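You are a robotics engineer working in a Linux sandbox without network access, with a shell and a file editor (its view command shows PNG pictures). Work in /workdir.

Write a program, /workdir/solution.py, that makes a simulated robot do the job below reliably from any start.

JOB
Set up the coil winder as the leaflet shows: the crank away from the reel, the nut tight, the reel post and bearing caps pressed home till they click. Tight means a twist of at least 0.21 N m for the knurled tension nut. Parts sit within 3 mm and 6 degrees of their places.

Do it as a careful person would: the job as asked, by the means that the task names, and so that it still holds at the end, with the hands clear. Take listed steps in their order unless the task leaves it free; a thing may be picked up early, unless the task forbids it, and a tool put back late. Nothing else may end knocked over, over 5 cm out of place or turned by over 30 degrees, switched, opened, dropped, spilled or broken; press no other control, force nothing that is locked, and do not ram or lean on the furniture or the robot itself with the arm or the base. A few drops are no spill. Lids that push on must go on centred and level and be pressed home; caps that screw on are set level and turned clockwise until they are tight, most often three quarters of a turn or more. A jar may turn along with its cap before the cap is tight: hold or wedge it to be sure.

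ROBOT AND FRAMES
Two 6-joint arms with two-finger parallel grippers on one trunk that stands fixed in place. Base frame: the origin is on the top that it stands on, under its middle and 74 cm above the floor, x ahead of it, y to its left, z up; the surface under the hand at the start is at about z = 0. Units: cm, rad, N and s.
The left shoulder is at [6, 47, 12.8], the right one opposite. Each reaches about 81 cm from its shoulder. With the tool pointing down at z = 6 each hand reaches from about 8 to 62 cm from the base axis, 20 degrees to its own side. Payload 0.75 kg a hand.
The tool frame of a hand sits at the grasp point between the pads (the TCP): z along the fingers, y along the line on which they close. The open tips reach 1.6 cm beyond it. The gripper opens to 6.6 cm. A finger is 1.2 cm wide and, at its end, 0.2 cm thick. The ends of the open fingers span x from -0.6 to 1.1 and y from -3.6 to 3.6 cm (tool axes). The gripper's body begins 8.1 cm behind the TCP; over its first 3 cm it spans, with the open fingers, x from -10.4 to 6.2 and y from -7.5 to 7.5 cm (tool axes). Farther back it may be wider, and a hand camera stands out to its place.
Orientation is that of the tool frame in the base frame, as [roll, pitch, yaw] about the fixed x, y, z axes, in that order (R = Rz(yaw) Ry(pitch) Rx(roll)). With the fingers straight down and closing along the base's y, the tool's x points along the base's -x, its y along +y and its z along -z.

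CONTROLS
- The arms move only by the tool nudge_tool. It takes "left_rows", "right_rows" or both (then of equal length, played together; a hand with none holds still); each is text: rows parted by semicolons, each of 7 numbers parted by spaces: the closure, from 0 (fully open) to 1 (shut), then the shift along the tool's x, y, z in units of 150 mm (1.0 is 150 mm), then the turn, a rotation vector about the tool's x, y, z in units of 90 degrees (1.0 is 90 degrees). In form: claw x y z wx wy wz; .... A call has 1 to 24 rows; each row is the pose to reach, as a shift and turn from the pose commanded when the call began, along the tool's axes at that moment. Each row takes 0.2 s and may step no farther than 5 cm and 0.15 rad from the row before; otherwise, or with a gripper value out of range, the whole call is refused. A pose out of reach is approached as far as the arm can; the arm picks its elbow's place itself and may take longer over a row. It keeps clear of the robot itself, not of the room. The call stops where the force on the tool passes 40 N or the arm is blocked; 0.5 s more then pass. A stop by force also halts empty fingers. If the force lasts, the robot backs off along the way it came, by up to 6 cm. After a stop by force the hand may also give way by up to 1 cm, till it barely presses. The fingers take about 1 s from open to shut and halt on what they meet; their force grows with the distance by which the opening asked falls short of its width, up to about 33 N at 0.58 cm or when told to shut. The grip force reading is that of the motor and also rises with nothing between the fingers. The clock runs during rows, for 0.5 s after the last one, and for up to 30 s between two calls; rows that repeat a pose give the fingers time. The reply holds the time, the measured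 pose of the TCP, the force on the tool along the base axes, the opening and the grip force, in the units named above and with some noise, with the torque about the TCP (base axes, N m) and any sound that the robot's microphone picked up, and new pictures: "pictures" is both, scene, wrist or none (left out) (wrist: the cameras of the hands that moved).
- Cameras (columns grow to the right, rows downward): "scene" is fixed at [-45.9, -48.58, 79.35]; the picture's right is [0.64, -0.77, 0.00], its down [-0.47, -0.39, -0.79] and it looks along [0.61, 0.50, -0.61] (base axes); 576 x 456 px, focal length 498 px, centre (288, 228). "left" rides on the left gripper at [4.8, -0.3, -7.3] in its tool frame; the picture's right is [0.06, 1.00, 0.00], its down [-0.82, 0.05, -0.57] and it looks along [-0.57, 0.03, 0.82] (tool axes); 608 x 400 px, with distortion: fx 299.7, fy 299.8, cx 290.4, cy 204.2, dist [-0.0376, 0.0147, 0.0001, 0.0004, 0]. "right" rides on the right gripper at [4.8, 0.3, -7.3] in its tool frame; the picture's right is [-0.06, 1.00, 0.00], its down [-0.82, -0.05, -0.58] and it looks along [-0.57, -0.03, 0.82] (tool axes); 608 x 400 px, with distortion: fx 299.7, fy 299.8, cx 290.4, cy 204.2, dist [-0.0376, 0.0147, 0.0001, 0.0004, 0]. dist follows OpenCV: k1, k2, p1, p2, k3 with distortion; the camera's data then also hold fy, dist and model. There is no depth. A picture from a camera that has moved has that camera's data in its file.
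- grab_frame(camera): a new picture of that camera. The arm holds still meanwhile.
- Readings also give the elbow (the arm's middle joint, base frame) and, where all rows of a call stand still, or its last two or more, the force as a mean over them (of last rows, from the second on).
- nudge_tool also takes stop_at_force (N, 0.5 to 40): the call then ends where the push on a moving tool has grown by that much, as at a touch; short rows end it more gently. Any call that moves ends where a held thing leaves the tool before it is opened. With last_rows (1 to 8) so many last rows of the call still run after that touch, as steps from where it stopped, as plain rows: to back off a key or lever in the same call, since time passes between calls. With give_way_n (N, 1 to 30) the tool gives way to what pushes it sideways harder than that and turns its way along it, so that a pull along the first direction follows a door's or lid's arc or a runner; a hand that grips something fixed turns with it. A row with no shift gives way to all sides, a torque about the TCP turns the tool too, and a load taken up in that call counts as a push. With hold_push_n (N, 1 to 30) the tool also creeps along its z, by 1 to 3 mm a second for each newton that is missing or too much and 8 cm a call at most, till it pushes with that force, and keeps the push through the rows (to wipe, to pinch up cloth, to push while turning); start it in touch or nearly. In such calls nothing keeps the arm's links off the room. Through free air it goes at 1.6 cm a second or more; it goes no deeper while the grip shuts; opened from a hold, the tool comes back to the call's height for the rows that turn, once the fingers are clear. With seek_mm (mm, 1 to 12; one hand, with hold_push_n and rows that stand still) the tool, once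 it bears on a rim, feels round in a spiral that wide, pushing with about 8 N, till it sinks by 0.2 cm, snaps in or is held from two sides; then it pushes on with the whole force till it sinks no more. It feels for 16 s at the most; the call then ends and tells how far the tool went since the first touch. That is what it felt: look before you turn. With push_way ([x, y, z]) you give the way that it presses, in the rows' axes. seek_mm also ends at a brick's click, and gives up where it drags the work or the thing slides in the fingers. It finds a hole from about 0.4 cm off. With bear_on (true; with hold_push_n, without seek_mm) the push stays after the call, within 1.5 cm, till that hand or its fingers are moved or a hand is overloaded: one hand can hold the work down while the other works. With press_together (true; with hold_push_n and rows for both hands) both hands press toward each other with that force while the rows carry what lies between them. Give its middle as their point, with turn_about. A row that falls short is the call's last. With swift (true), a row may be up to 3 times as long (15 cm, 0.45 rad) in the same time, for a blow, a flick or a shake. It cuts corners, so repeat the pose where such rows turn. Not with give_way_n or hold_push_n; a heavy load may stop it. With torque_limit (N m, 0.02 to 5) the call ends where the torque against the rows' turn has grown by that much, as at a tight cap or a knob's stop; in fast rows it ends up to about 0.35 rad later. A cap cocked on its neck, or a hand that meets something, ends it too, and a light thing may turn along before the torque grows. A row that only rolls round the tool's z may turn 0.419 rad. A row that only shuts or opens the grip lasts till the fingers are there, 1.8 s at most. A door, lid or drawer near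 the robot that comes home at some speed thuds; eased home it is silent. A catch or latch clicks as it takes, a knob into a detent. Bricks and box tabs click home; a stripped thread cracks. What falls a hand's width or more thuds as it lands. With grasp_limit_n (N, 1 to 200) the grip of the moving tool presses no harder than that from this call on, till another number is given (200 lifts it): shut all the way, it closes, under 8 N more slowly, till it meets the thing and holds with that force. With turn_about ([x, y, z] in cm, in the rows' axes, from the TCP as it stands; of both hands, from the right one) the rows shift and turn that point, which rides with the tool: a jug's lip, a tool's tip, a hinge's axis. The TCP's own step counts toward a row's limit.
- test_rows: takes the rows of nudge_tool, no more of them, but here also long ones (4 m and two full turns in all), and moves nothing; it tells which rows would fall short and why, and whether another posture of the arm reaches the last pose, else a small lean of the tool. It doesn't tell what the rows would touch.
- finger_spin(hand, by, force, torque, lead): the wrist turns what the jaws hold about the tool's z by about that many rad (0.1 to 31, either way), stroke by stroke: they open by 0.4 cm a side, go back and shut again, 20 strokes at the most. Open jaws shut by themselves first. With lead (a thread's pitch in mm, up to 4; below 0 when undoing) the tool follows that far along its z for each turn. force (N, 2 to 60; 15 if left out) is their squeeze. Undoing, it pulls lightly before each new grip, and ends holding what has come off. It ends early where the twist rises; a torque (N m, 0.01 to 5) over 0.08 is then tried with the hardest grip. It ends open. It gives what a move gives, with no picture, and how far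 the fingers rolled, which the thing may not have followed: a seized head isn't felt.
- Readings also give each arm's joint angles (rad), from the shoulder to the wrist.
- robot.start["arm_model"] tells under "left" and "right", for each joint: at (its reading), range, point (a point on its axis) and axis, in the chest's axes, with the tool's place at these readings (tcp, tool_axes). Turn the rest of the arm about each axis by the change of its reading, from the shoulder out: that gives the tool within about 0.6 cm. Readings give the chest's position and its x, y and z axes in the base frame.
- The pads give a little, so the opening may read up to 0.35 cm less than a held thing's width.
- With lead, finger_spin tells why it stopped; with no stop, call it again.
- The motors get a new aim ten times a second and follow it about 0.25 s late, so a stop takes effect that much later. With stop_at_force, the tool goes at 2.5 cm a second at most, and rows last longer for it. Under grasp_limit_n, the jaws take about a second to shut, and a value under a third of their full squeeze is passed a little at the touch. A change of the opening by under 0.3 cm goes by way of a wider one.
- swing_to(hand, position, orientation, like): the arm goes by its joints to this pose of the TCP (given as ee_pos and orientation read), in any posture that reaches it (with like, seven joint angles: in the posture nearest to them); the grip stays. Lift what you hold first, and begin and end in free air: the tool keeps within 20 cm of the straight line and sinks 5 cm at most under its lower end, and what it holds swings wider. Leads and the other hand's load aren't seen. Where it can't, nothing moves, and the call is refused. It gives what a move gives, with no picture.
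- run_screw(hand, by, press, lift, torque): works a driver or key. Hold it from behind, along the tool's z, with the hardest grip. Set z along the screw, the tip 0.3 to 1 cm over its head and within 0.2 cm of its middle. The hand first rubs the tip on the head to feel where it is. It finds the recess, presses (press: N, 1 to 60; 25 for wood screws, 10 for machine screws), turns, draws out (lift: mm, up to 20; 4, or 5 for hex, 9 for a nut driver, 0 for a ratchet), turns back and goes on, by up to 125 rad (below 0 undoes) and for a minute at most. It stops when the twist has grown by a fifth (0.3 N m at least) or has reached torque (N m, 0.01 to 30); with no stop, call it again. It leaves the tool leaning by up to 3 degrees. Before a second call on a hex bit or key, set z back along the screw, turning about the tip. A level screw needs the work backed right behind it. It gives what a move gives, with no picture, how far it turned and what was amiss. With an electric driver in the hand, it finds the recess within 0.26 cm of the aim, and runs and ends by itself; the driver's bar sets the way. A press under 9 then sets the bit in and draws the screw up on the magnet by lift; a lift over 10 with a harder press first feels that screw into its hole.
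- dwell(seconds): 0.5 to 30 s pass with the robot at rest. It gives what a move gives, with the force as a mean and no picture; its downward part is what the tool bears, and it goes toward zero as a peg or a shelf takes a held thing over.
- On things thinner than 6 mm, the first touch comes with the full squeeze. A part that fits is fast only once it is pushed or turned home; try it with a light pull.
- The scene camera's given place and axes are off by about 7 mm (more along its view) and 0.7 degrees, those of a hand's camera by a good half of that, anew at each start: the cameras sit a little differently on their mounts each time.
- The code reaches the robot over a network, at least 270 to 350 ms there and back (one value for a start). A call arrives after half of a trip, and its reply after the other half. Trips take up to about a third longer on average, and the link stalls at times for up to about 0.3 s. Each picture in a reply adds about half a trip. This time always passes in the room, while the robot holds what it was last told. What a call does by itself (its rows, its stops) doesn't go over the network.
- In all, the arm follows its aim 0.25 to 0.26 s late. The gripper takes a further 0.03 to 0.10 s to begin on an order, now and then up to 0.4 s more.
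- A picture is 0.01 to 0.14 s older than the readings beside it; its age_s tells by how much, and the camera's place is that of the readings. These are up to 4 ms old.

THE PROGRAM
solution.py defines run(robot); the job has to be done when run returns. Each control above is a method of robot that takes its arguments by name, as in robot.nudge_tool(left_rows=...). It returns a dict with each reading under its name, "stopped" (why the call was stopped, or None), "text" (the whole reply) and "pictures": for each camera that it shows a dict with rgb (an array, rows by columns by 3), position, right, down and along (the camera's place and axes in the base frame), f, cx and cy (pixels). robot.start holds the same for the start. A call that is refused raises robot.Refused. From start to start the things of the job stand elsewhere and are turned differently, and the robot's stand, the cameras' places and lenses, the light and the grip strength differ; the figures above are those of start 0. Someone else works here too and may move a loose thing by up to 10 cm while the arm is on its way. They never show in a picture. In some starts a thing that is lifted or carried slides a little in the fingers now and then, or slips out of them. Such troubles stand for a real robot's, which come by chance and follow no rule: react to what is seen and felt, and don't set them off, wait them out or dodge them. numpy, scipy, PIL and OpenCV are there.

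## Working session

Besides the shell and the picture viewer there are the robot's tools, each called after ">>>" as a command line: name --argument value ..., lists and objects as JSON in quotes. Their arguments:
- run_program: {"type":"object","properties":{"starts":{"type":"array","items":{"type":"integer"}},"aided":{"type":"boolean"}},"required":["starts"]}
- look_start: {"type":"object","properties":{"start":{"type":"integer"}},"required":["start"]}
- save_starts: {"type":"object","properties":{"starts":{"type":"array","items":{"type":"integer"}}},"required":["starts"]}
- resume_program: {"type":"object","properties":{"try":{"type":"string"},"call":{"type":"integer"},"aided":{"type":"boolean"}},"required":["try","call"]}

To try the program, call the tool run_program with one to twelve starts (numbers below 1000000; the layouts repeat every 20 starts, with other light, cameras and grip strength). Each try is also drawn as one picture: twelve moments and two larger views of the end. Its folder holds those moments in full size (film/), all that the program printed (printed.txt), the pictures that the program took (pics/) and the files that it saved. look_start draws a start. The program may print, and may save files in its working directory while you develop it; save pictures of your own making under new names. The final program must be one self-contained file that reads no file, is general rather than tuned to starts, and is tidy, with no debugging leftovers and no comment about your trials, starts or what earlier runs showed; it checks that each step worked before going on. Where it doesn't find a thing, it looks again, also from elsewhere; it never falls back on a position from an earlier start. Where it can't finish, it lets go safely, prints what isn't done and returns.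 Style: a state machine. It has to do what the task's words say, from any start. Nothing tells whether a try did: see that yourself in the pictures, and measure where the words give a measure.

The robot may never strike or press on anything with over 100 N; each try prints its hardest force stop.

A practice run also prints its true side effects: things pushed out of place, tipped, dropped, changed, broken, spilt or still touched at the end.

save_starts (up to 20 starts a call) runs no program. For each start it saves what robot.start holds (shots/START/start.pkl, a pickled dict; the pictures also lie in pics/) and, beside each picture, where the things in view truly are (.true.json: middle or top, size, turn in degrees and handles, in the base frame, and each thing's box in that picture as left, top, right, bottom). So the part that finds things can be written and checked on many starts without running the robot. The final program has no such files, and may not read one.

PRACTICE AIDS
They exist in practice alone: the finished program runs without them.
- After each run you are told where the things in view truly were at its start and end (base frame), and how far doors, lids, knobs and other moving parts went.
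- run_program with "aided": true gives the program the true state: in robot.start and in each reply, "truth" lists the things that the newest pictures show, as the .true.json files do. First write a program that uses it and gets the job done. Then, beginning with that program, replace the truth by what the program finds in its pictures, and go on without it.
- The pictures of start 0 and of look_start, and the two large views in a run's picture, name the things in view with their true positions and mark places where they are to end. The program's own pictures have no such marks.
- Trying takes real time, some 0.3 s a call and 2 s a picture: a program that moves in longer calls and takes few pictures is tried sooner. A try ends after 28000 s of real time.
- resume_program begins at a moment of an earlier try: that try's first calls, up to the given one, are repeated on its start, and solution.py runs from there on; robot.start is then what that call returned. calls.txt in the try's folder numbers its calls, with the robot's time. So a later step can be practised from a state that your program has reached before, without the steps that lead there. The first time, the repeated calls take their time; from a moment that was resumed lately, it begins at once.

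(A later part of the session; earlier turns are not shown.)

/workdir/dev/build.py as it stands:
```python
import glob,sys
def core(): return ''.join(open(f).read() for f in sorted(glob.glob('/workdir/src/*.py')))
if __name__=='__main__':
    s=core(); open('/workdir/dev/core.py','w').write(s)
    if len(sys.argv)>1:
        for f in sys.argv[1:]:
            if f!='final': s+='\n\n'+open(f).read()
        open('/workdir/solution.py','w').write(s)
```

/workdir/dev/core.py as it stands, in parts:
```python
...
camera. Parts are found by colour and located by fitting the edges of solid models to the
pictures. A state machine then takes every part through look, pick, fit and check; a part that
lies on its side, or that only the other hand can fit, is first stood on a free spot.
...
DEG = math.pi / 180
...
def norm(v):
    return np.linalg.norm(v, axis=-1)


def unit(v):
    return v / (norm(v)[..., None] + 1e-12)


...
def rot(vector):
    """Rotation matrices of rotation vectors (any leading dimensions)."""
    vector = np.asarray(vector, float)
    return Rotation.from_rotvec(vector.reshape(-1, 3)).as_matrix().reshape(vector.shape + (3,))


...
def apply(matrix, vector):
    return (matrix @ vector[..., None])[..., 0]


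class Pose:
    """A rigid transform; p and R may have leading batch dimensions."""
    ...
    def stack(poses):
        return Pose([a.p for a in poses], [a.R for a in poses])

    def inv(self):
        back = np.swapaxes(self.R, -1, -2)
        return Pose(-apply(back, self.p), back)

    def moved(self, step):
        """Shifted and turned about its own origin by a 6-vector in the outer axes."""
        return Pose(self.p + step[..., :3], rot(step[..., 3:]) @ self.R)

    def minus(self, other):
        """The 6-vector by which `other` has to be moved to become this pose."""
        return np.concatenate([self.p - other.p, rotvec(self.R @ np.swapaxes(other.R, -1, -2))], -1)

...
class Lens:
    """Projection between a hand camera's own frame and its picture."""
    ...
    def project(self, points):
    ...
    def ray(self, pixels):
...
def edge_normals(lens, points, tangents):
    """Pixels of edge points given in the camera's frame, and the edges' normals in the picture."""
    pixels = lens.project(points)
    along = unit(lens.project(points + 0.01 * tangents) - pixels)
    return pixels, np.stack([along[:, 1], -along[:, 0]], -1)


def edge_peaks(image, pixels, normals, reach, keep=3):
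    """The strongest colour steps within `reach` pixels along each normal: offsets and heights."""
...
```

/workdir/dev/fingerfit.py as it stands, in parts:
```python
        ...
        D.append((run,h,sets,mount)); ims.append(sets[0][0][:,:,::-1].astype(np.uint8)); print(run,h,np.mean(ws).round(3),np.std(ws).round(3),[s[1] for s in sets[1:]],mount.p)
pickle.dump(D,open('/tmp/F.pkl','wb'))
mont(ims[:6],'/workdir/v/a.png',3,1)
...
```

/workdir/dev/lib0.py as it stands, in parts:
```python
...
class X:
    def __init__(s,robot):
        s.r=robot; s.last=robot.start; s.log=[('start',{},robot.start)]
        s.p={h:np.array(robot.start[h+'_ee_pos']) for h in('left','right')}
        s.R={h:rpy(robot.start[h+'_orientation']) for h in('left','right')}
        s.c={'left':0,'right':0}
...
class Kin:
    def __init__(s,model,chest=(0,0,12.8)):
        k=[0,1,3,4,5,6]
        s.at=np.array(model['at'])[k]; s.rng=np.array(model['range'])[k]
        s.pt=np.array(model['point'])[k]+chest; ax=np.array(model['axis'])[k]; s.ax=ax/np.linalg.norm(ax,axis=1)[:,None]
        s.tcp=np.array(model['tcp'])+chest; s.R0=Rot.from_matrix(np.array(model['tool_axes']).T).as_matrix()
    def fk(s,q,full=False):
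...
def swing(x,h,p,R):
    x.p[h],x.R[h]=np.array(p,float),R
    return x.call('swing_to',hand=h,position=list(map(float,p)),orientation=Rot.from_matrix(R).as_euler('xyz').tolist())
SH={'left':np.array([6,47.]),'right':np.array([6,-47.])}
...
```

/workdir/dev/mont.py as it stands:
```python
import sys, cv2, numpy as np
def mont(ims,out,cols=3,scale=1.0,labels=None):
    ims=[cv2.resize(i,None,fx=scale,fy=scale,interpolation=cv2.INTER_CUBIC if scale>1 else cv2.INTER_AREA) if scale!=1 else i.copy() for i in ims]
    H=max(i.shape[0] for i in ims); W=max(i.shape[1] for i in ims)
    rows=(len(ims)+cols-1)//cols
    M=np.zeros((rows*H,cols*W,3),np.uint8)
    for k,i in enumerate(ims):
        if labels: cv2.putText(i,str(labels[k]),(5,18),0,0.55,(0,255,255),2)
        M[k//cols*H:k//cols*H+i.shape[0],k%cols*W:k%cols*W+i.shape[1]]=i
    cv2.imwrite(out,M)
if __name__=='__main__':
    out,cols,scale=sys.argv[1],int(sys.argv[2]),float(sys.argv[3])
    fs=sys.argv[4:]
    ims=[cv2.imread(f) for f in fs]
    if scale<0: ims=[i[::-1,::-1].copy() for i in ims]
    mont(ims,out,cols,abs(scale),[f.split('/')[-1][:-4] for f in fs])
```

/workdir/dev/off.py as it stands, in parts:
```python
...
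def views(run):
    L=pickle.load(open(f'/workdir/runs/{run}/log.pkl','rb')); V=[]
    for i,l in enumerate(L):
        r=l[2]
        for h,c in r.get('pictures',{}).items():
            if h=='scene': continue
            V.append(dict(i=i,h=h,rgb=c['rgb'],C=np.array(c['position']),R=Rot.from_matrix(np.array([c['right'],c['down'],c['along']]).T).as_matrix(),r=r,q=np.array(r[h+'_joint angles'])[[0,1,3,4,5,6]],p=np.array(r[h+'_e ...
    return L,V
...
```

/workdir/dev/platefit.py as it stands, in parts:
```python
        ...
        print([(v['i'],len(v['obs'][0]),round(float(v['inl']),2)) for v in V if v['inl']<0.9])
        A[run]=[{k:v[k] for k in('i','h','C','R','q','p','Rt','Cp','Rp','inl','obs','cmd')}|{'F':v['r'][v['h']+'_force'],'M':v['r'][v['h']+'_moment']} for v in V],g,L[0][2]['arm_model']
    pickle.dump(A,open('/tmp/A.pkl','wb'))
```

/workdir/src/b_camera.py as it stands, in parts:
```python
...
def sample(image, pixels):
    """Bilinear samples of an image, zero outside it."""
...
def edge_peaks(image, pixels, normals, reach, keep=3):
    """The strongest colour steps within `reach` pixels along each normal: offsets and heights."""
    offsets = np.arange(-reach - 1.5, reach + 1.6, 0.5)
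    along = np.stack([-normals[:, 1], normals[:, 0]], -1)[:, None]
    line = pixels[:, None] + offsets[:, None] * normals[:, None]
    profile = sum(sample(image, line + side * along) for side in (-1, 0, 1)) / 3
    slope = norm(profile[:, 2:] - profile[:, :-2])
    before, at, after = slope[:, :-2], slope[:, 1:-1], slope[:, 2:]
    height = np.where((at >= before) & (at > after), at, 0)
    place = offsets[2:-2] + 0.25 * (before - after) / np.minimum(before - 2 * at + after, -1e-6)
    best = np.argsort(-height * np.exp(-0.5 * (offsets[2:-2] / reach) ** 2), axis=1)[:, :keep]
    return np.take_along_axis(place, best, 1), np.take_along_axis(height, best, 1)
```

View /workdir/v/b.png

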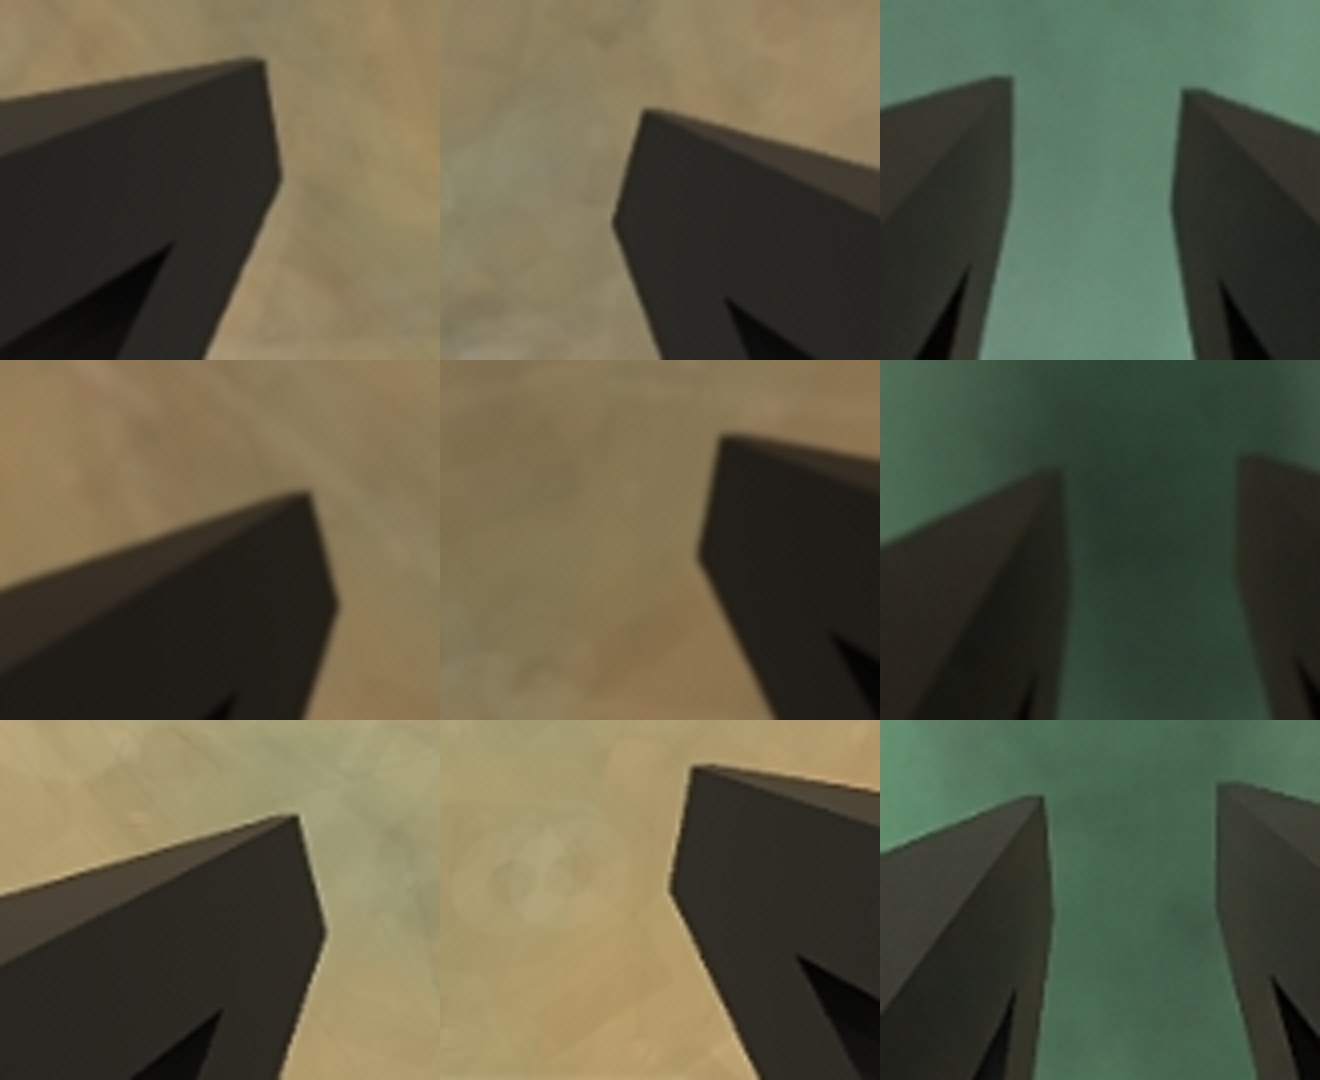

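```bash
cd /workdir/dev; cat > fingerfit2.py <<'EOF'
from off import *
import core as c
from scipy.optimize import least_squares
D=pickle.load(open('/tmp/F.pkl','rb')); s0=pickle.load(open('/workdir/shots/0/start.pkl','rb')); lens=c.Lens(s0['pictures']['left'])
def outline(im,side):
    g=im.max(-1); gr=im[...,1]-im[...,0]
    m=((g<85)&(gr<7)).astype(np.uint8); m=cv2.morphologyEx(m,cv2.MORPH_OPEN,np.ones((3,3))); m[:105]=0
    n,lab=cv2.connectedComponents(m); m=(lab==lab[395,90 if side<0 else 530]).astype(np.uint8)
    ys,xs=np.nonzero(m); k=np.argmin(ys+side*0.6*xs); a=np.array([xs[k],ys[k]],float)
    rows=np.arange(int(a[1])+3,399); e=np.array([(xs[ys==r].max() if side<0 else xs[ys==r].min()) for r in rows]); E=np.c_[e,rows].astype(float)
    cols=(a[0]+side*np.arange(12,60,4)).astype(int); T=np.c_[cols,[ys[xs==x].min() for x in cols]].astype(float)
    out=[]
    for P,n in((T,[0,1.]),(E[1:19:2],[1.,0]),(E[38:200:8],[1.,0])):
        N=np.tile(n,(len(P),1)); o,hh=c.edge_peaks(im,P,N,3); out.append(P+N*o[:,:1])
    return out
O=[]
for k,(run,h,sets,mount) in enumerate(D):
    for im,w in sets:
        for side in(-1,1):
            try: O.append((k,w,side,outline(im,side)))
            except Exception as e: print('skip',k,w,side)
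g0=np.array([[1.1,.2,1.6],[2.2,2,-2.],[1.1,0,1.6],[0,0,1.6],[-1,0,-3.]])
def f(x):
    g=x[:15].reshape(5,3); out=[[(g[1,2]+2)*10,(g[4,2]+3)*10,(g[0,2]-g[2,2])*10]]
    Y=x[15:].reshape(-1,6); out+=[(Y[:,:3]/0.5*.3).ravel(),(Y[:,3:]/0.006*.3).ravel()]
    for k,w,side,lines in O:
        m=c.Pose([4.75,-.28 if D[k][1]=='left' else .28,-7.3],D[k][3].R).moved(Y[k]).inv()
        P=m((g+[0,w/2,0])*[1,side,1])
        for (a,b),pts in zip(((0,1),(2,3),(3,4)),lines):
            out.append(pts@c.unit(np.cross(P[a],P[b]))*300)
    return np.concatenate(out)
O=[(k,w,s,[lens.ray(p) for p in l]) for k,w,s,l in O]
s=least_squares(f,np.r_[g0.ravel(),np.zeros(6*len(D))],loss='soft_l1',f_scale=0.3,x_scale=np.r_[np.ones(15),np.tile([1,1,1,.05,.05,.05],len(D))],max_nfev=40)
print(s.x[:15].reshape(5,3),np.median(abs(s.fun))); Y=s.x[15:].reshape(-1,6); print(np.c_[Y[:,:3],np.degrees(Y[:,3:])].round(2)); print(D[0][3].R,D[1][3].R)
EOF
time python3 fingerfit2.py
```

```text
[[ 2.196 -0.764  0.193]
 [ 0.403  4.147  0.392]
 [ 0.842 -0.052  0.974]
 [-1.132  0.575 -7.215]
 [-0.898  0.415 -3.005]] 1.2112867153266695
[[-3.    1.58 -0.89 12.64 21.89 -0.65]
 [ 0.77 -0.25  1.3   0.45 -6.7   0.15]
 [-4.54 -0.2  -0.56 -2.03 34.15  0.74]
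 [ 0.67 -0.5   1.17  0.34 -6.02  0.39]
 [ 0.84 -0.06  0.86 -0.24 -6.46 -0.25]
 [ 0.56 -0.45  0.96  0.08 -6.4  -0.24]
 [ 1.25 -0.02  0.22 -0.06 -6.65  0.11]
 [ 0.84 -0.33  0.97  0.33 -6.24  0.03]
 [ 1.46  0.05  0.24 -0.14 -6.12 -0.15]
 [ 1.42 -0.02  0.69  0.11 -5.73  0.16]
 [ 1.34 -0.47  0.06 -0.21 -5.6   0.08]
 [ 1.02  0.1   0.85  0.01 -6.19 -0.35]
 [-2.94  1.67 -0.34 12.35 23.14  0.06]
 [-0.44  0.72 -0.09  6.12  7.92  2.41]
 [ 1.33 -0.02  0.58 -0.09 -6.86  0.04]
 [ 1.01 -0.17  1.02 -0.6  -5.59  0.26]]
[[ 0.06  -0.817 -0.574]
 [ 0.998  0.049  0.035]
 [ 0.    -0.575  0.818]] [[-0.06  -0.817 -0.574]
 [ 0.998 -0.049 -0.034]
 [-0.    -0.575  0.818]]
real	0m35.758s
user	0m40.008s
sys	0m0.176s
```

```bash
cd /workdir/dev; cat > fingerfit2.py <<'EOF'
from off import *
import core as c
from scipy.optimize import least_squares
D=pickle.load(open('/tmp/F.pkl','rb')); s0=pickle.load(open('/workdir/shots/0/start.pkl','rb')); lens=c.Lens(s0['pictures']['left'])
g=np.array([[1.1,.2,1.6],[3.2,2,-2.],[1.1,0,1.6],[0,0,1.6],[-1,0,-3.]])
def corners(im):
    gm=im.max(-1); m=(gm<0.55*np.median(gm[:100])).astype(np.uint8); n,lab=cv2.connectedComponents(m); out=[]
    for side in(-1,1):
        ys,xs=np.nonzero(lab==lab[395,90 if side<0 else 530]); k=np.argmin(ys+side*0.6*xs); out.append([xs[k],ys[k]])
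        x=xs[k]+side*60; out.append([x,ys[xs==x].min()]); y=ys[k]+180; out.append([xs[ys==y].max() if side<0 else xs[ys==y].min(),y])
    return np.array(out,float)
M0=[c.Pose([4.75,-.28 if d[1]=='left' else .28,-7.3],d[3].R) for d in D]; Y=np.zeros((len(D),6)); A=[];B=[]
for k,d in enumerate(D):
    u=corners(d[2][0][0]); Y[k,:3]=least_squares(lambda t:(lens.project((M0[k]+t).inv()([[1.1,-3.3,1.6],[1.1,3.3,1.6]]))-u[[0,3]]).ravel(),np.zeros(3)).x
    m=M0[k]+Y[k,:3]; r=lens.ray(u[4:])@m.R.T; A.append(m.p+r[0]*(0-m.p[2])/r[0,2]); B.append(m.p+r[1]*(3.3-m.p[1])/r[1,1])
print(Y[:,:3].mean(0),np.std(A,0),np.std(B,0)); g[1]=np.median(A,0)-[0,3.3,0]; g[4]=np.median(B,0)-[0,3.3,0]; g0=g.copy(); print(g)
SEG=((0,1),(2,3),(3,4))
def f(x):
    g=x[:15].reshape(5,3); out=[[(g[1,2]-g0[1,2])*10,(g[4,2]-g0[4,2])*10,(g[0,2]-g[2,2])*10]]
    Y=x[15:].reshape(-1,6); out+=[(Y[:,:3]/0.5*.3).ravel(),(Y[:,3:]/0.006*.3).ravel(),Y.mean(0)*[10,10,10,1000,1000,1000]]
    for k,w,side,lines in O:
        P=M0[k].moved(Y[k]).inv()((g+[0,w/2,0])*[1,side,1])
        for (a,b),pts in zip(SEG,lines):
            r=pts@c.unit(np.cross(P[a],P[b]))*300; out.append(r/np.sqrt(1+abs(r)/sc))
    return np.concatenate(out)
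for reach,nset in((7,1),(3,1),(7,3),(3,3),(2,3)):
    O=[]; sc=reach/8
    for k,d in enumerate(D):
        for im,w in d[2][:nset]:
            for side in(-1,1):
                P=M0[k].moved(Y[k]).inv()((g+[0,w/2,0])*[1,side,1]); lines=[]
                for a,b in SEG:
                    t=np.linspace(.15,.85,8)[:,None]; u,n=c.edge_normals(lens,P[a]+t*(P[b]-P[a]),P[b]-P[a]); o,hh=c.edge_peaks(im,u,n,reach); lines.append(lens.ray(u+n*o[:,:1]))
                O.append((k,w,side,lines))
    s=least_squares(f,np.r_[g.ravel(),Y.ravel()],x_scale='jac',max_nfev=8); g=s.x[:15].reshape(5,3); Y=s.x[15:].reshape(-1,6); print(np.median(abs(s.fun)))
print(g); print(np.c_[Y[:,:3],np.degrees(Y[:,3:])].round(2)); pickle.dump({d[:2]:M0[k].moved(Y[k]) for k,d in enumerate(D)},open('/tmp/M.pkl','wb'))
EOF
time python3 fingerfit2.py
```

```text
[ 116341.377 -532597.987 -780833.672] [501009.871  39453.842      0.   ] [1426660.224       0.     491565.165]
[[ 1.1    0.2    1.6  ]
 [ 1.334  0.994  0.   ]
 [ 1.1    0.     1.6  ]
 [ 0.     0.     1.6  ]
 [-0.821  0.    -3.498]]
7.3719425429587915
2.4819391968018167
1.9557894439559647
0.692865176534277
0.5048212765422724
[[-1.004e+33  8.960e+32 -1.600e+05]
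 [-7.515e+32 -6.676e+33  8.173e-11]
 [-4.744e+24 -5.775e+23 -1.600e+05]
 [-6.913e+23 -3.002e+22 -2.141e+23]
 [-1.999e+23 -7.315e+23 -3.498e+00]]
[[ -0.    -0.    -0.    13.97   1.72  -0.13]
 [  0.     0.     0.    -6.95   0.27  -2.24]
 [ -0.    -0.     0.    13.86   0.88 -13.68]
 [ -0.    -0.    -0.    -3.98  -0.06  -2.56]
 [  0.     0.     0.     7.67  -0.13  -6.29]
 [  0.     0.    -0.    -5.59   0.21   4.97]
 [ -0.    -0.    -0.    -5.08   0.43   7.33]
 [  0.    -0.    -0.    -4.83  -0.02  -3.14]
 [  0.     0.     0.    -5.08  -2.05  -9.46]
 [ -0.     0.    -0.    17.97  -1.39  -5.52]
 [ -0.     0.    -0.    -9.42   1.48   3.75]
 [ -0.     0.    -0.    -5.6   -0.01  -6.3 ]
 [ -0.    -0.    -0.    16.76  -1.63  -2.07]
 [  0.     0.    -0.   -11.38   0.62  19.59]
 [ -0.    -0.    -0.    -2.11   0.22   1.75]
 [ -0.     0.    -0.   -12.9    1.82   7.3 ]]
real	0m28.958s
user	0m32.424s
sys	0m0.168s
```

```bash
cd /workdir/dev; python3 -c "
from off import *
D=pickle.load(open('/tmp/F.pkl','rb'))
mont([d[2][0][0][:,:,::-1].astype(np.uint8) for d in D],'/workdir/v/a.png',4,0.5)"
```

```text
(no output)
```

View /workdir/v/a.png

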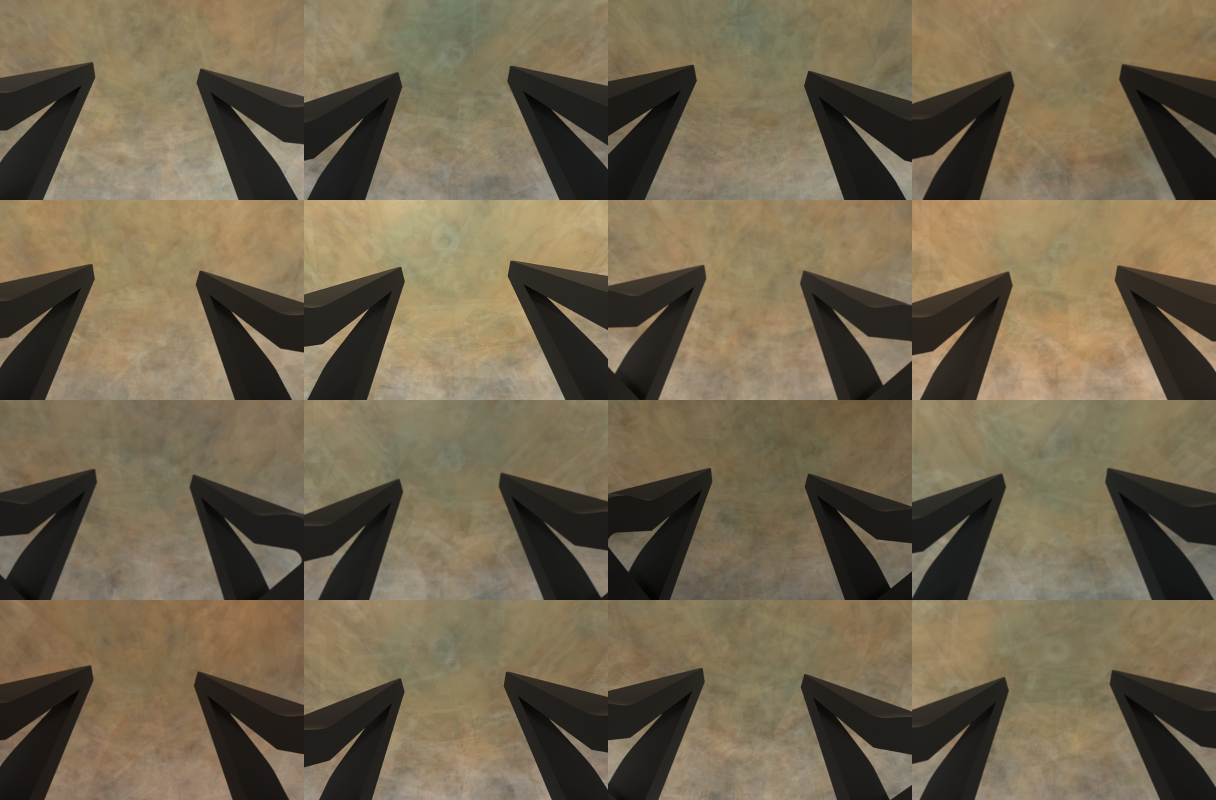

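```bash
cd /workdir/dev; sed -i 's/np.nonzero(lab==lab\[395,90 if side<0 else 530\])/np.nonzero(lab==1+np.bincount((lab[:,:290] if side<0 else lab[:,290:]).ravel())[1:].argmax())/' fingerfit2.py; time python3 fingerfit2.py
```

```text
[ 0.051 -0.139  0.199] [0.052 0.151 0.   ] [0.081 0.    0.263]
[[ 1.1    0.2    1.6  ]
 [ 1.373  1.046  0.   ]
 [ 1.1    0.     1.6  ]
 [ 0.     0.     1.6  ]
 [-0.81   0.    -3.385]]
0.060267313523016564
0.14352331852163083
0.49807337187369577
1.5763808464861817
0.1262652523123717
[[-1.031e+02 -9.338e+01  5.407e+02]
 [ 1.766e+00  2.879e-01 -3.680e-05]
 [ 4.063e+31 -8.901e+24  5.407e+02]
 [ 1.312e+05 -3.208e+04  2.308e+05]
 [ 6.521e+02 -9.718e+00 -3.385e+00]]
[[-1.58  0.51 -0.36 -3.92  1.27 -6.44]
 [ 0.27 -2.72  0.19 -0.53 -0.29  5.51]
 [ 0.32  2.12 -0.07  0.46 -0.59 -6.55]
 [ 0.49 -2.67 -0.54  0.    0.08  6.9 ]
 [-0.34  2.48 -0.05  0.29 -0.86 -7.71]
 [ 0.89 -2.86  0.09 -1.24 -0.38  8.36]
 [-0.6   0.7  -0.09 -1.52  0.02 -8.11]
 [ 1.1  -3.41  0.38 -2.06 -0.37  7.55]
 [-3.41  6.34  0.85  4.88  0.   -9.83]
 [ 0.51 -3.69  0.21 -1.66  0.6   6.35]
 [ 0.47  1.94 -0.04 -0.37 -0.04 -7.59]
 [-0.23  0.71 -0.1   1.09  0.66  6.01]
 [ 0.86  2.88  0.14  0.92 -0.65 -5.29]
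 [ 0.61 -2.99 -0.   -1.59  0.18  6.99]
 [ 0.75  2.34 -0.44  0.98 -0.21 -4.85]
 [-0.1  -2.27 -0.16 -1.11  0.55  7.4 ]]
real	0m21.676s
user	0m24.575s
sys	0m0.174s
```

```bash
cd /workdir/dev; sed -i 's/(g\[0,2\]-g\[2,2\])\*10\]\]/(g[0,2]-g[2,2])*10],(g-g0).ravel()*(10 if nset==1 else 0.5)]/; s/((7,1),(3,1),(7,3),(3,3),(2,3))/((7,1),(3,1),(5,2),(3,2),(4,3),(2,3))/' fingerfit2.py; time python3 fingerfit2.py
```

```text
[ 0.051 -0.139  0.199] [0.052 0.151 0.   ] [0.081 0.    0.263]
[[ 1.1    0.2    1.6  ]
 [ 1.373  1.046  0.   ]
 [ 1.1    0.     1.6  ]
 [ 0.     0.     1.6  ]
 [-0.81   0.    -3.385]]
0.08921528072308246
0.07575017112505633
0.08947726853934798
0.08292879830179078
0.10953307233043635
0.09842552298521427
[[ 1.056  0.183  1.441]
 [ 1.344  0.811 -0.   ]
 [ 1.101 -0.007  1.441]
 [ 0.073 -0.012  1.437]
 [-1.695  0.485 -3.384]]
[[-0.37 -0.05 -0.04  0.05  0.5   0.04]
 [-0.18 -0.24  0.48  0.49 -0.33  0.19]
 [-0.4   0.13  0.63 -0.31  0.08  0.08]
 [-0.25 -0.49  0.37  0.34  0.04  0.41]
 [-0.13 -0.06  0.07 -0.15 -0.35 -0.28]
 [-0.42 -0.43  0.16  0.08 -0.1  -0.13]
 [ 0.15 -0.03 -0.64 -0.05 -0.11  0.03]
 [-0.11 -0.32  0.17  0.38 -0.15  0.07]
 [ 0.43  0.05 -0.6  -0.06 -0.07 -0.21]
 [ 0.44 -0.01 -0.15  0.12  0.3   0.18]
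 [ 0.29 -0.49 -0.71 -0.29  0.32 -0.04]
 [ 0.03  0.1   0.05 -0.01  0.04 -0.28]
 [-0.1  -0.02  0.1  -0.44 -0.15 -0.14]
 [ 0.31 -0.21  0.16  0.16 -0.08  0.51]
 [ 0.27 -0.06 -0.25 -0.16 -0.4  -0.12]
 [ 0.07 -0.16  0.22 -0.55  0.47  0.33]]
real	0m35.133s
user	0m40.044s
sys	0m0.170s
```

```bash
cd /workdir; cat >> src/b_camera.py <<'EOF'


# Outline of the finger on the tool's +y side as its camera sees it, y counted from the pad:
# two points of the outer edge, the two corners of the tip, and a point of the inner edge.
FINGER_OUTLINE = np.array([[1.344, 0.811, 0.05], [1.056, 0.183, 1.49], [1.101, -0.007, 1.49],
                           [0.073, -0.012, 1.49], [-1.695, 0.485, -3.33]])
FULL_OPENING = 6.6


def finger_outline(side, opening):
    return (FINGER_OUTLINE + opening / 2 * Y) * [1, side, 1]


class View:
    """A picture of a hand camera with the joint angles at which it was taken."""

    def __init__(self, arm, rgb, q, opening):
        self.arm, self.lens, self.q, self.opening = arm, arm.lens, q, opening
        self.image = cv2.GaussianBlur(np.ascontiguousarray(rgb, np.uint8), (0, 0), 0.7)
        self.update()

    def update(self):
        """Takes the camera's pose, and the area its fingers leave free, from the arm's model."""
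        model = self.arm.model
        self.tool = model.tool(self.q)
        self.pose = self.tool @ model.mount
        rows, columns = self.lens.shape
        self.free = np.zeros(self.lens.shape, np.uint8)
        self.free[2:-2, 2:-2] = 255
        for side in (-1, 1):
            outer, top, _, corner, inner = pixels = self.lens.project(
                model.mount.inv()(finger_outline(side, self.opening)))
            shoulder = outer + (outer - top) * 28 / max(outer[1] - top[1], 1)
            border = columns * (0.5 + side)
            shape = np.vstack([[border, shoulder[1]], shoulder, pixels, corner + 3 * (inner - corner),
                               [border, 2 * rows]]).round().astype(np.int32)
            cv2.fillPoly(self.free, [shape], 0)
            cv2.polylines(self.free, [shape], True, 0, 5)

    def local(self, points):
        return (points - self.pose.p) @ self.pose.R

    def project(self, points):
        return self.lens.project(self.local(points))

    def shows(self, points):
        local = self.local(points)
        return (sample(self.free, self.lens.project(local)) == 255) & (local[..., 2] > 2)

    def on_plane(self, pixels, height):
        rays = self.lens.ray(pixels) @ self.pose.R.T
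        return self.pose.p + rays * ((height - self.pose.p[2]) / np.minimum(rays[..., 2:], -0.05))


@dataclass
class Fit:
    """A shape's pose as fitted to pictures; `support` is the share of its edges that were found."""
    pose: Pose
    support: float
    count: int
    information: np.ndarray


MIN_EDGE = 3.0
FREE = np.array([3, 3, 3, 0.2, 0.2, 0.2])


def match_edges(shape, pose, view, reach, hidden):
    """Edge offsets found in one view, and their derivative by a step of the shape's pose."""
    points, tangents = shape.edges(pose.inv()(view.pose.p))
    points, tangents = pose(points), tangents @ pose.R.T
    local = view.local(points)
    pixels, normals = edge_normals(view.lens, local, tangents @ view.pose.R)
    use = local[:, 2] > 2
    for side in (-1, 0, 1):
        use &= sample(view.free, pixels + side * min(reach, 4) * normals) == 255
    if hidden and use.any():
        use[use] = ~hidden(points[use], view)
    points, local, pixels, normals = points[use], local[use], pixels[use], normals[use]
    offsets, heights = edge_peaks(view.image, pixels, normals, reach)
    slope = np.c_[normals, -(normals * local[:, :2]).sum(1) / local[:, 2]] * view.lens.focal[0] / local[:, 2:]
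    slope = slope @ view.pose.R.T
    return offsets, heights, np.c_[slope, np.cross(points - pose.p, slope)]


def fit_shape(shape, guess, views, sigma, reaches=(4, 2), hidden=None, axes=np.eye(3), start=None):
    """Fits a shape's edges to views. `sigma` tells how far, along and about `axes`, `guess` may be off."""
    both = np.kron(np.eye(2), axes)
    stiffness = both @ np.diag(np.asarray(sigma, float) ** -2) @ both.T
    pose, support, count, information = start or guess, 0.0, 0, np.zeros((6, 6))
    for reach in reaches:
        matches = [match_edges(shape, pose, view, reach, hidden) for view in views]
        offsets, heights, slope = (np.concatenate(parts) for parts in zip(*matches))
        count = len(offsets)
        if count < 8:
            return Fit(pose, 0.0, count, np.zeros((6, 6)))
        trust = np.where(heights > MIN_EDGE, heights / (heights + 12), 0)
        trust *= heights / (heights.max(1, keepdims=True) + 1e-9)
        strayed, step = pose.minus(guess), np.zeros(6)
        for spread in np.geomspace(0.7 * reach, max(0.2 * reach, 0.6), 6):
            misses = offsets - (slope @ step)[:, None]
            weights = trust * np.exp(-0.5 * (misses / spread) ** 2)
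            weights /= (weights.sum(1, keepdims=True) + 0.3) * max(spread, 0.8) ** 2
            information = slope.T @ (slope * weights.sum(1)[:, None])
            pull = slope.T @ (weights * misses).sum(1) - stiffness @ (strayed + step)
            step += np.linalg.solve(information + stiffness, pull)
        support = float(((abs(misses) < max(0.2 * reach, 1.0)) & (trust > 0.1)).any(1).mean())
        pose = pose.moved(step)
    return Fit(pose, support, count, information)
EOF
python3 - <<'EOF'
import re
p='/workdir/src/b_camera.py'; s=open(p).read()
s=s.replace("sum(sample(image, line + side * along) for side","sum(sample(image, line + side * along).astype(np.float32) for side")
open(p,'w').write(s)
EOF
cat > src/c_plate.py <<'EOF'


# ------------------------------------------------------------------------------- the base plate

PLATE_HALF = (7.19, 15.0)
PLATE_TOP = 2.2
POST_SOCKET = (1.8, 10.6)
PIN_HOLES = ((4.4, 3.6), (4.4, -3.4))
UPRIGHT_SOCKETS = ((-3.4, 1.0), (-3.4, -10.4))
PLATE_CUTS = [(POST_SOCKET, (0.938, 0.938)), ((-5.6, 8.64), (0.81, 3.93))]
PLATE_CUTS += [(socket, (1.535, 0.842)) for socket in UPRIGHT_SOCKETS]
PIN_HOLE_RADIUS = 0.63


class Outline:
    """A set of lines that are edges from wherever they are seen."""

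    def __init__(self, segments, spacing):
        self.points, self.tangents = [], []
        for a, b in np.asarray(segments, float):
            count = max(1, min(round(norm(b - a) / spacing), 30))
            self.points += [a + (b - a) * (k + 1) / (count + 1) for k in range(count)]
            self.tangents += [unit(b - a)] * count
        self.points, self.tangents = np.array(self.points), np.array(self.tangents)

    def edges(self, _eye):
        return self.points, self.tangents


def rectangle(centre, half, z=0.0):
    return np.array([[centre[0] + a * half[0], centre[1] + b * half[1], z]
                     for a, b in ((1, 1), (-1, 1), (-1, -1), (1, -1))])


def circle(radius, z=0.0, count=32, centre=(0, 0)):
    angles = np.arange(count) * 2 * math.pi / count
    return np.c_[centre[0] + radius * np.cos(angles), centre[1] + radius * np.sin(angles), np.full(count, z)]


PLATE_LOOPS = [rectangle((0, 0), PLATE_HALF)] + [rectangle(*cut) for cut in PLATE_CUTS]
PLATE_LOOPS += [circle(PIN_HOLE_RADIUS * 1.02, 0, 16, hole) for hole in PIN_HOLES]
PLATE = Outline([pair for loop in PLATE_LOOPS for pair in zip(loop, np.roll(loop, 1, 0))], 0.45)


def green(image):
    red, middle, blue = np.moveaxis(image.astype(np.float32), -1, 0)
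    return (middle > 1.08 * red) & (middle > 1.02 * blue) & (middle > 50)


def search_plate(views, near=None):
    """A rough pose of the plate from where the views are green, or None."""
    cell, half = 0.3, 60
    span = np.arange(-half, half + 1) * cell
    middle, margin = ((28, 0), 70) if near is None else (near.p[:2], 13)
    wide = np.arange(-half - margin, half + margin + 1) * cell
    grid = np.stack(np.broadcast_arrays(middle[0] + wide[:, None], middle[1] + wide, PLATE_TOP), -1)
    seen = sum((green(sample(view.image, view.project(grid))) * 2.0 - 1) * view.shows(grid) for view in views)
    best, found = 100 / cell ** 2, None
    for yaw in np.arange(-180, 180, 5) * DEG if near is None else near.yaw + np.arange(-6, 7, 3) * DEG:
        template = np.zeros((len(span), len(span)), np.float32)
        surround = rectangle((0, 0), np.add(PLATE_HALF, 2))
        for loop, value in zip([surround] + PLATE_LOOPS, [-1, 1] + [-5] * 6):
            corners = (loop @ rot(yaw * Z).T)[:, 1::-1] / cell + half
            cv2.fillPoly(template, [corners.round().astype(np.int32)], value)
        scores = cv2.matchTemplate(seen.astype(np.float32), template, cv2.TM_CCORR)
        i, j = np.unravel_index(scores.argmax(), scores.shape)
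        if scores[i, j] > best:
            best, found = scores[i, j], Pose(grid[i + half, j + half], rot(yaw * Z))
    return found
EOF
cat > src/e_model.py <<'EOF'


# ------------------------------------------------------------------- kinematics and calibration

def pose_of(reply, hand):
    return Pose(reply[hand + "_ee_pos"], Rotation.from_euler("xyz", reply[hand + "_orientation"]).as_matrix())


class ArmModel:
    """An arm's kinematics as its motors read them, and the errors that give the true pose.

    errors: joint offsets (6), then a shift and turn each of the arm's foot (6) and its tool (6).
    """
    ERROR_SIGMA = np.r_[np.array([1.0, 0.7, 0.7, 3, 2, 2]) * DEG, [0.1] * 3, [0.2 * DEG] * 3,
                        [0.1] * 3, [0.3 * DEG] * 3]

    def __init__(self, start, hand):
        given = start["arm_model"][hand]
        self.joints = [k for k, axis in enumerate(given["axis"]) if any(axis)]
        chest = Pose(start["chest position"], Rotation.from_matrix(np.transpose(start["chest axes"])).as_matrix())
        self.home = np.array(given["at"])[self.joints]
        self.limits = np.array(given["range"])[self.joints]
        self.points = chest(given["point"])[self.joints]
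        self.axes = unit(np.array(given["axis"])[self.joints] @ chest.R.T)
        self.tcp = chest @ Pose(given["tcp"], Rotation.from_matrix(np.transpose(given["tool_axes"])).as_matrix())
        self.shoulder = self.points[1]
        self.errors = np.zeros(len(self.ERROR_SIGMA))
        picture = start["pictures"][hand]
        axes = Rotation.from_matrix(np.transpose([picture[k] for k in ("right", "down", "along")])).as_matrix()
        self.mount = pose_of(start, hand).inv() @ Pose(picture["position"], axes)

    def chain(self, q):
        """The tool's pose as read at joint angles q, and the joints' points and axes."""
        turns = rot(self.axes * (q - self.home)[..., None])
        link = Pose(np.zeros(q.shape[:-1] + (3,)), np.broadcast_to(np.eye(3), q.shape[:-1] + (3, 3)))
        points, axes = [], []
        for k in range(6):
            points.append(link.p + link.R @ self.points[k])
            axes.append(link.R @ self.axes[k])
            link = link @ Pose(self.points[k] - turns[..., k, :, :] @ self.points[k], turns[..., k, :, :])
        return link @ self.tcp, np.stack(points, -2), np.stack(axes, -2)

    def tool(self, q, errors=None):
        """The true pose of the fingers at joint angles q."""
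        errors = self.errors if errors is None else errors
        foot = Pose(self.shoulder).moved(errors[..., 6:12]) @ Pose(-self.shoulder)
        return foot @ self.chain(q + errors[..., :6])[0] @ Pose().moved(errors[..., 12:18])

    def solve(self, pose, q):
        """The joint angles near q at which the tool is read at `pose`."""
        q = np.broadcast_to(q, pose.p.shape[:-1] + (6,))
        for _ in range(25):
            now, points, axes = self.chain(q)
            miss = pose.minus(now)
            if abs(miss).max() < 1e-5:
                break
            slope = np.concatenate([np.cross(axes, now.p[..., None, :] - points), 20 * axes], -1)
            normal = slope @ np.swapaxes(slope, -1, -2) + 1e-3 * np.eye(6)
            step = np.linalg.solve(normal, slope @ (miss * [1, 1, 1, 20, 20, 20])[..., None])[..., 0]
            q = q + step / np.maximum(1, 2.5 * abs(step[..., :5]).max(-1, keepdims=True))
        return q

    def as_read(self, pose):
        """The pose that the joints make, before their offsets, when the fingers truly are at `pose`."""
        foot = Pose(self.shoulder).moved(self.errors[6:12]) @ Pose(-self.shoulder)
        return foot.inv() @ pose @ Pose().moved(self.errors[12:18]).inv()


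def find_mount(arm, views):
    """Places a hand's camera relative to its fingers, which alone stay sharp in the mean picture."""
    mean = View(arm, np.mean([view.image for view in views], 0, np.float32).round(), views[0].q, FULL_OPENING)
    mean.pose, mean.free = arm.model.mount, np.full(arm.lens.shape, 255, np.uint8)
    outlines = [finger_outline(side, np.mean([view.opening for view in views])) for side in (-1, 1)]
    fingers = Outline([line[k:k + 2] for line in outlines for k in (0, 2, 3)], 0.13)
    shifts = itertools.product((-0.4, 0, 0.4), (-0.3, 0, 0.3), (-1, 0, 1))
    fits = [fit_shape(fingers, Pose(), [mean], [0.8] * 3 + [0.3 * DEG] * 3, (12, 5, 2),
                      start=Pose(mean.pose.R @ shift)) for shift in shifts]
    best = max(fits, key=lambda fit: fit.support)
    arm.model.mount = best.pose.inv() @ arm.model.mount
    return best.support > 0.8


@dataclass
class Sighting:
    """A thing's pose in a camera's frame; `weight` whitens a miss given in that frame."""
    arm: object
    q: np.ndarray
    thing: object
    pose: Pose
    weight: np.ndarray


def sighting(view, thing, fit, floor=0.02):
    both = np.kron(np.eye(2), view.pose.R)
    spread = np.linalg.inv(both.T @ fit.information @ both + 1e-3 * np.eye(6))
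    spread += np.diag([floor] * 3 + [floor / 20] * 3) ** 2
    return Sighting(view.arm, view.q, thing, view.pose.inv() @ fit.pose, np.linalg.cholesky(np.linalg.inv(spread)).T)


def calibrate(arms, sightings):
    """Adjusts both arms' errors, and the level poses of the things sighted, to all sightings."""
    things = list({id(seen.thing): seen.thing for seen in sightings}.values())
    size, delta = len(ArmModel.ERROR_SIGMA), 1e-5
    column = {id(thing): len(arms) * size + 3 * k for k, thing in enumerate(things)}
    level = np.eye(6)[[0, 1, 5]]
    stiffness = np.r_[np.tile(ArmModel.ERROR_SIGMA, len(arms)), np.tile([5, 5, 0.3], len(things))] ** -2.0
    for scale in (300, 30, 10, 4, 4, 4):
        normal = np.diag(stiffness)
        pull = -stiffness * np.concatenate([arm.model.errors for arm in arms] + [np.zeros(3 * len(things))])
        for index, arm in enumerate(arms):
            own = [seen for seen in sightings if seen.arm is arm]
            if not own:
                continue
            q, measured = np.array([seen.q for seen in own]), Pose.stack([seen.pose for seen in own])
            places = Pose.stack([seen.thing.pose for seen in own])
            errors = arm.model.errors + np.vstack([np.zeros(size), delta * np.eye(size)])[:, None]
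            cameras = (arm.model.tool(q, errors) @ arm.model.mount).inv()
            misses = np.concatenate([(cameras @ places).minus(measured),
                                     (cameras[0] @ places.moved(delta * level[:, None])).minus(measured)])
            misses = apply(np.array([seen.weight for seen in own]), misses)
            for k, seen in enumerate(own):
                columns = np.r_[index * size + np.arange(size), column[id(seen.thing)] + np.arange(3)]
                slope = (misses[1:, k] - misses[0, k]) / delta
                trust = 1 / (1 + (norm(misses[0, k]) / scale) ** 2)
                normal[np.ix_(columns, columns)] += trust * slope @ slope.T
                pull[columns] -= trust * slope @ misses[0, k]
        step = np.linalg.solve(normal, pull)
        for index, arm in enumerate(arms):
            arm.model.errors = arm.model.errors + step[index * size:(index + 1) * size]
        for thing in things:
            thing.pose = thing.pose.moved(step[column[id(thing)]:][:3] @ level)
EOF
python3 dev/build.py; cat > dev/load.py <<'EOF'
import sys; sys.path.insert(0,'/workdir/dev')
import pickle, types, time
from core import *
from mont import mont
np.set_printoptions(precision=3,suppress=True,linewidth=200)
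class NS: 
    def __init__(s,**k): s.__dict__.update(k)
def load(run,verbose=False):
    L=pickle.load(open(f'/workdir/runs/{run}/log.pkl','rb')); st=L[0][2]
    arms={h:NS(name=h,model=ArmModel(st,h),lens=Lens(st['pictures'][h])) for h in('left','right')}; V=[]
    for i,l in enumerate(L[1:],1):
        r=l[2]
        for h,pic in r.get('pictures',{}).items():
            if h=='scene' or r['stopped']: continue
            m=arms[h].model; q=m.solve(pose_of(r,h),np.array(r[h+'_joint angles'])[m.joints]); v=View(arms[h],pic['rgb'],q,r[h+'_width']); v.i=i; V.append(v)
    T={(t['name'],*t['centre']):t for l in L for t in l[2].get('truth',[])}
    plate=NS(pose=None); S=[]
    for h in('right','left'):
        W=[v for v in V if v.arm is arms[h]]
        ok=find_mount(arms[h],[v for v in W[:9] if v.opening>6.4])
        if not ok: print('mount?')
        for v in W: v.update()
        if plate.pose is None: plate.pose=search_plate(W[:9])
        for v in W[:9]:
            g=search_plate([v],plate.pose)
            if g is None: continue
            f=fit_shape(PLATE,g,[v],FREE,(20,12,6,3,2)); v.sup=f.support
            if f.support>0.7: S.append(sighting(v,plate,f))
            else: print('plate?',v.i,f.support,f.count)
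    calibrate(list(arms.values()),S)
    for v in V: v.update()
    return NS(arms=arms,V=V,T=list(T.values()),plate=plate,S=S)
if __name__=='__main__':
  for s in(20,22,25,8,30,33,37,39):
    t=time.time(); d=load(f'006_start{s}')
    E=np.array([(( a.arm.model.tool(a.q)@a.arm.model.mount)@a.pose).minus(d.plate.pose) for a in d.S])
    print(s,len(d.S),d.plate.pose.p,round(d.plate.pose.yaw/DEG,2),'rms',(E[:,:3].std(0)*10).round(2),(E[:,3:].std(0)/DEG).round(2),round(time.time()-t,1))
    for a in d.arms.values(): e=a.model.errors; print('  ',(e[:6]/DEG).round(1),e[6:9].round(2),(e[9:12]/DEG).round(2),e[12:15].round(2),(e[15:]/DEG).round(2))
EOF
cd dev; python3 load.py
```

```text
plate? 11 0.564935064935065 154
20 17 [22.203 -6.796  2.2  ] 0.4 rms [0.13 0.31 0.23] [0.06 0.13 0.04] 0.8
   [-0.6  0.1  0.2  0.8  0.2  1.5] [-0.    0.13 -0.05] [-0.01 -0.14  0.02] [-0.2   0.    0.08] [ 0.19  0.18 -0.03]
   [-0.9 -0.2 -0.   3.4 -0.8  0.2] [ 0.   -0.13 -0.09] [ 0.13  0.15 -0.04] [-0.2  -0.01  0.1 ] [-0.06 -0.13  0.  ]
plate? 9 0.4946236559139785 93
22 17 [27.039  8.011  2.2  ] -0.52 rms [0.18 0.14 0.19] [0.09 0.19 0.05] 0.8
   [ 2.1  0.2 -0.3 -4.6 -1.4  0.5] [-0.02 -0.04 -0.19] [-0.15  0.24 -0.08] [-0.18 -0.01  0.07] [ 0.2  -0.01 -0.01]
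   [-1.2  0.6 -0.1  2.2  1.5  2.1] [ 0.02  0.04 -0.04] [-0.25 -0.61 -0.05] [-0.21  0.    0.09] [-0.14 -0.04  0.05]
plate? 9 0.631578947368421 57
25 17 [26.891 -1.686  2.2  ] 0.59 rms [0.14 0.16 0.16] [0.08 0.09 0.06] 0.8
   [-0.2  0.1  0.1 -1.3  1.6  1.7] [ 0.    0.01 -0.11] [ 0.06 -0.06  0.01] [-0.19 -0.    0.09] [ 0.13 -0.19 -0.04]
   [-0.2  0.   0.   2.1 -0.9  0.7] [-0.   -0.01 -0.04] [ 0.08  0.06 -0.01] [-0.19 -0.01  0.11] [-0.25  0.02  0.02]
8 18 [27.108 -2.267  2.2  ] -0.2 rms [0.11 0.11 0.18] [0.08 0.09 0.03] 0.7
   [-0.5  0.1 -0.6  2.6 -0.3 -1.9] [-0.    0.13 -0.12] [-0.17  0.25  0.02] [-0.2   0.01  0.09] [ 0.21 -0.19  0.04]
   [-0.7 -0.3  0.5  1.  -0.2 -0.7] [ 0.   -0.13 -0.02] [ 0.2   0.24 -0.03] [-0.2  -0.01  0.08] [-0.14 -0.12 -0.02]
30 18 [26.776 -2.351  2.2  ] -0.27 rms [0.15 0.15 0.25] [0.05 0.13 0.05] 0.7
   [-1.4 -0.2 -0.1  5.   0.5  2.7] [ 0.01  0.14 -0.17] [-0.14  0.01  0.06] [-0.21  0.    0.13] [ 0.17 -0.18 -0.06]
   [-0.4  0.1  0.5 -0.1  1.  -3.1] [-0.01 -0.14 -0.04] [-0.08 -0.22 -0.02] [-0.2  -0.02  0.06] [-0.25  0.07 -0.07]
33 18 [27.768  2.569  2.2  ] -0.66 rms [0.12 0.15 0.13] [0.06 0.13 0.05] 0.7
   [-0.1  0.2 -0.2  2.3 -3.6 -0.4] [-0.    0.01 -0.13] [ 0.08 -0.06  0.  ] [-0.2   0.    0.07] [0.1  0.05 0.01]
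   [-0.1  0.2  0.3 -1.9 -0.9 -3.5] [ 0.   -0.01 -0.09] [-0.07 -0.19 -0.  ] [-0.18 -0.01  0.05] [-0.26 -0.13 -0.08]
plate? 38 0.49673202614379086 153
37 17 [27.092 -1.582  2.2  ] 0.36 rms [0.16 0.15 0.15] [0.08 0.14 0.04] 0.7
   [ 0.8  0.2  0.  -4.   0.6  0.2] [-0.01 -0.02 -0.14] [ 0.03  0.03 -0.03] [-0.2   0.01  0.06] [ 0.12 -0.06 -0.01]
   [-0.5  0.1 -0.2  2.9 -0.8  1.8] [ 0.01  0.02 -0.13] [-0.05 -0.08 -0.02] [-0.18  0.    0.09] [-0.14 -0.05  0.04]
39 18 [22.684 -2.425  2.2  ] -0.8 rms [0.11 0.15 0.2 ] [0.05 0.14 0.06] 0.8
   [ 0.   0.3 -0.4  2.3 -3.3 -1.6] [-0.    0.07 -0.1 ] [ 0.07  0.02 -0.  ] [-0.19  0.    0.07] [ 0.12 -0.21  0.04]
   [-0.8 -0.   0.2 -0.5  0.1  0.9] [ 0.   -0.07 -0.09] [ 0.09  0.09 -0.03] [-0.18 -0.03  0.04] [-0.37  0.05  0.02]
```

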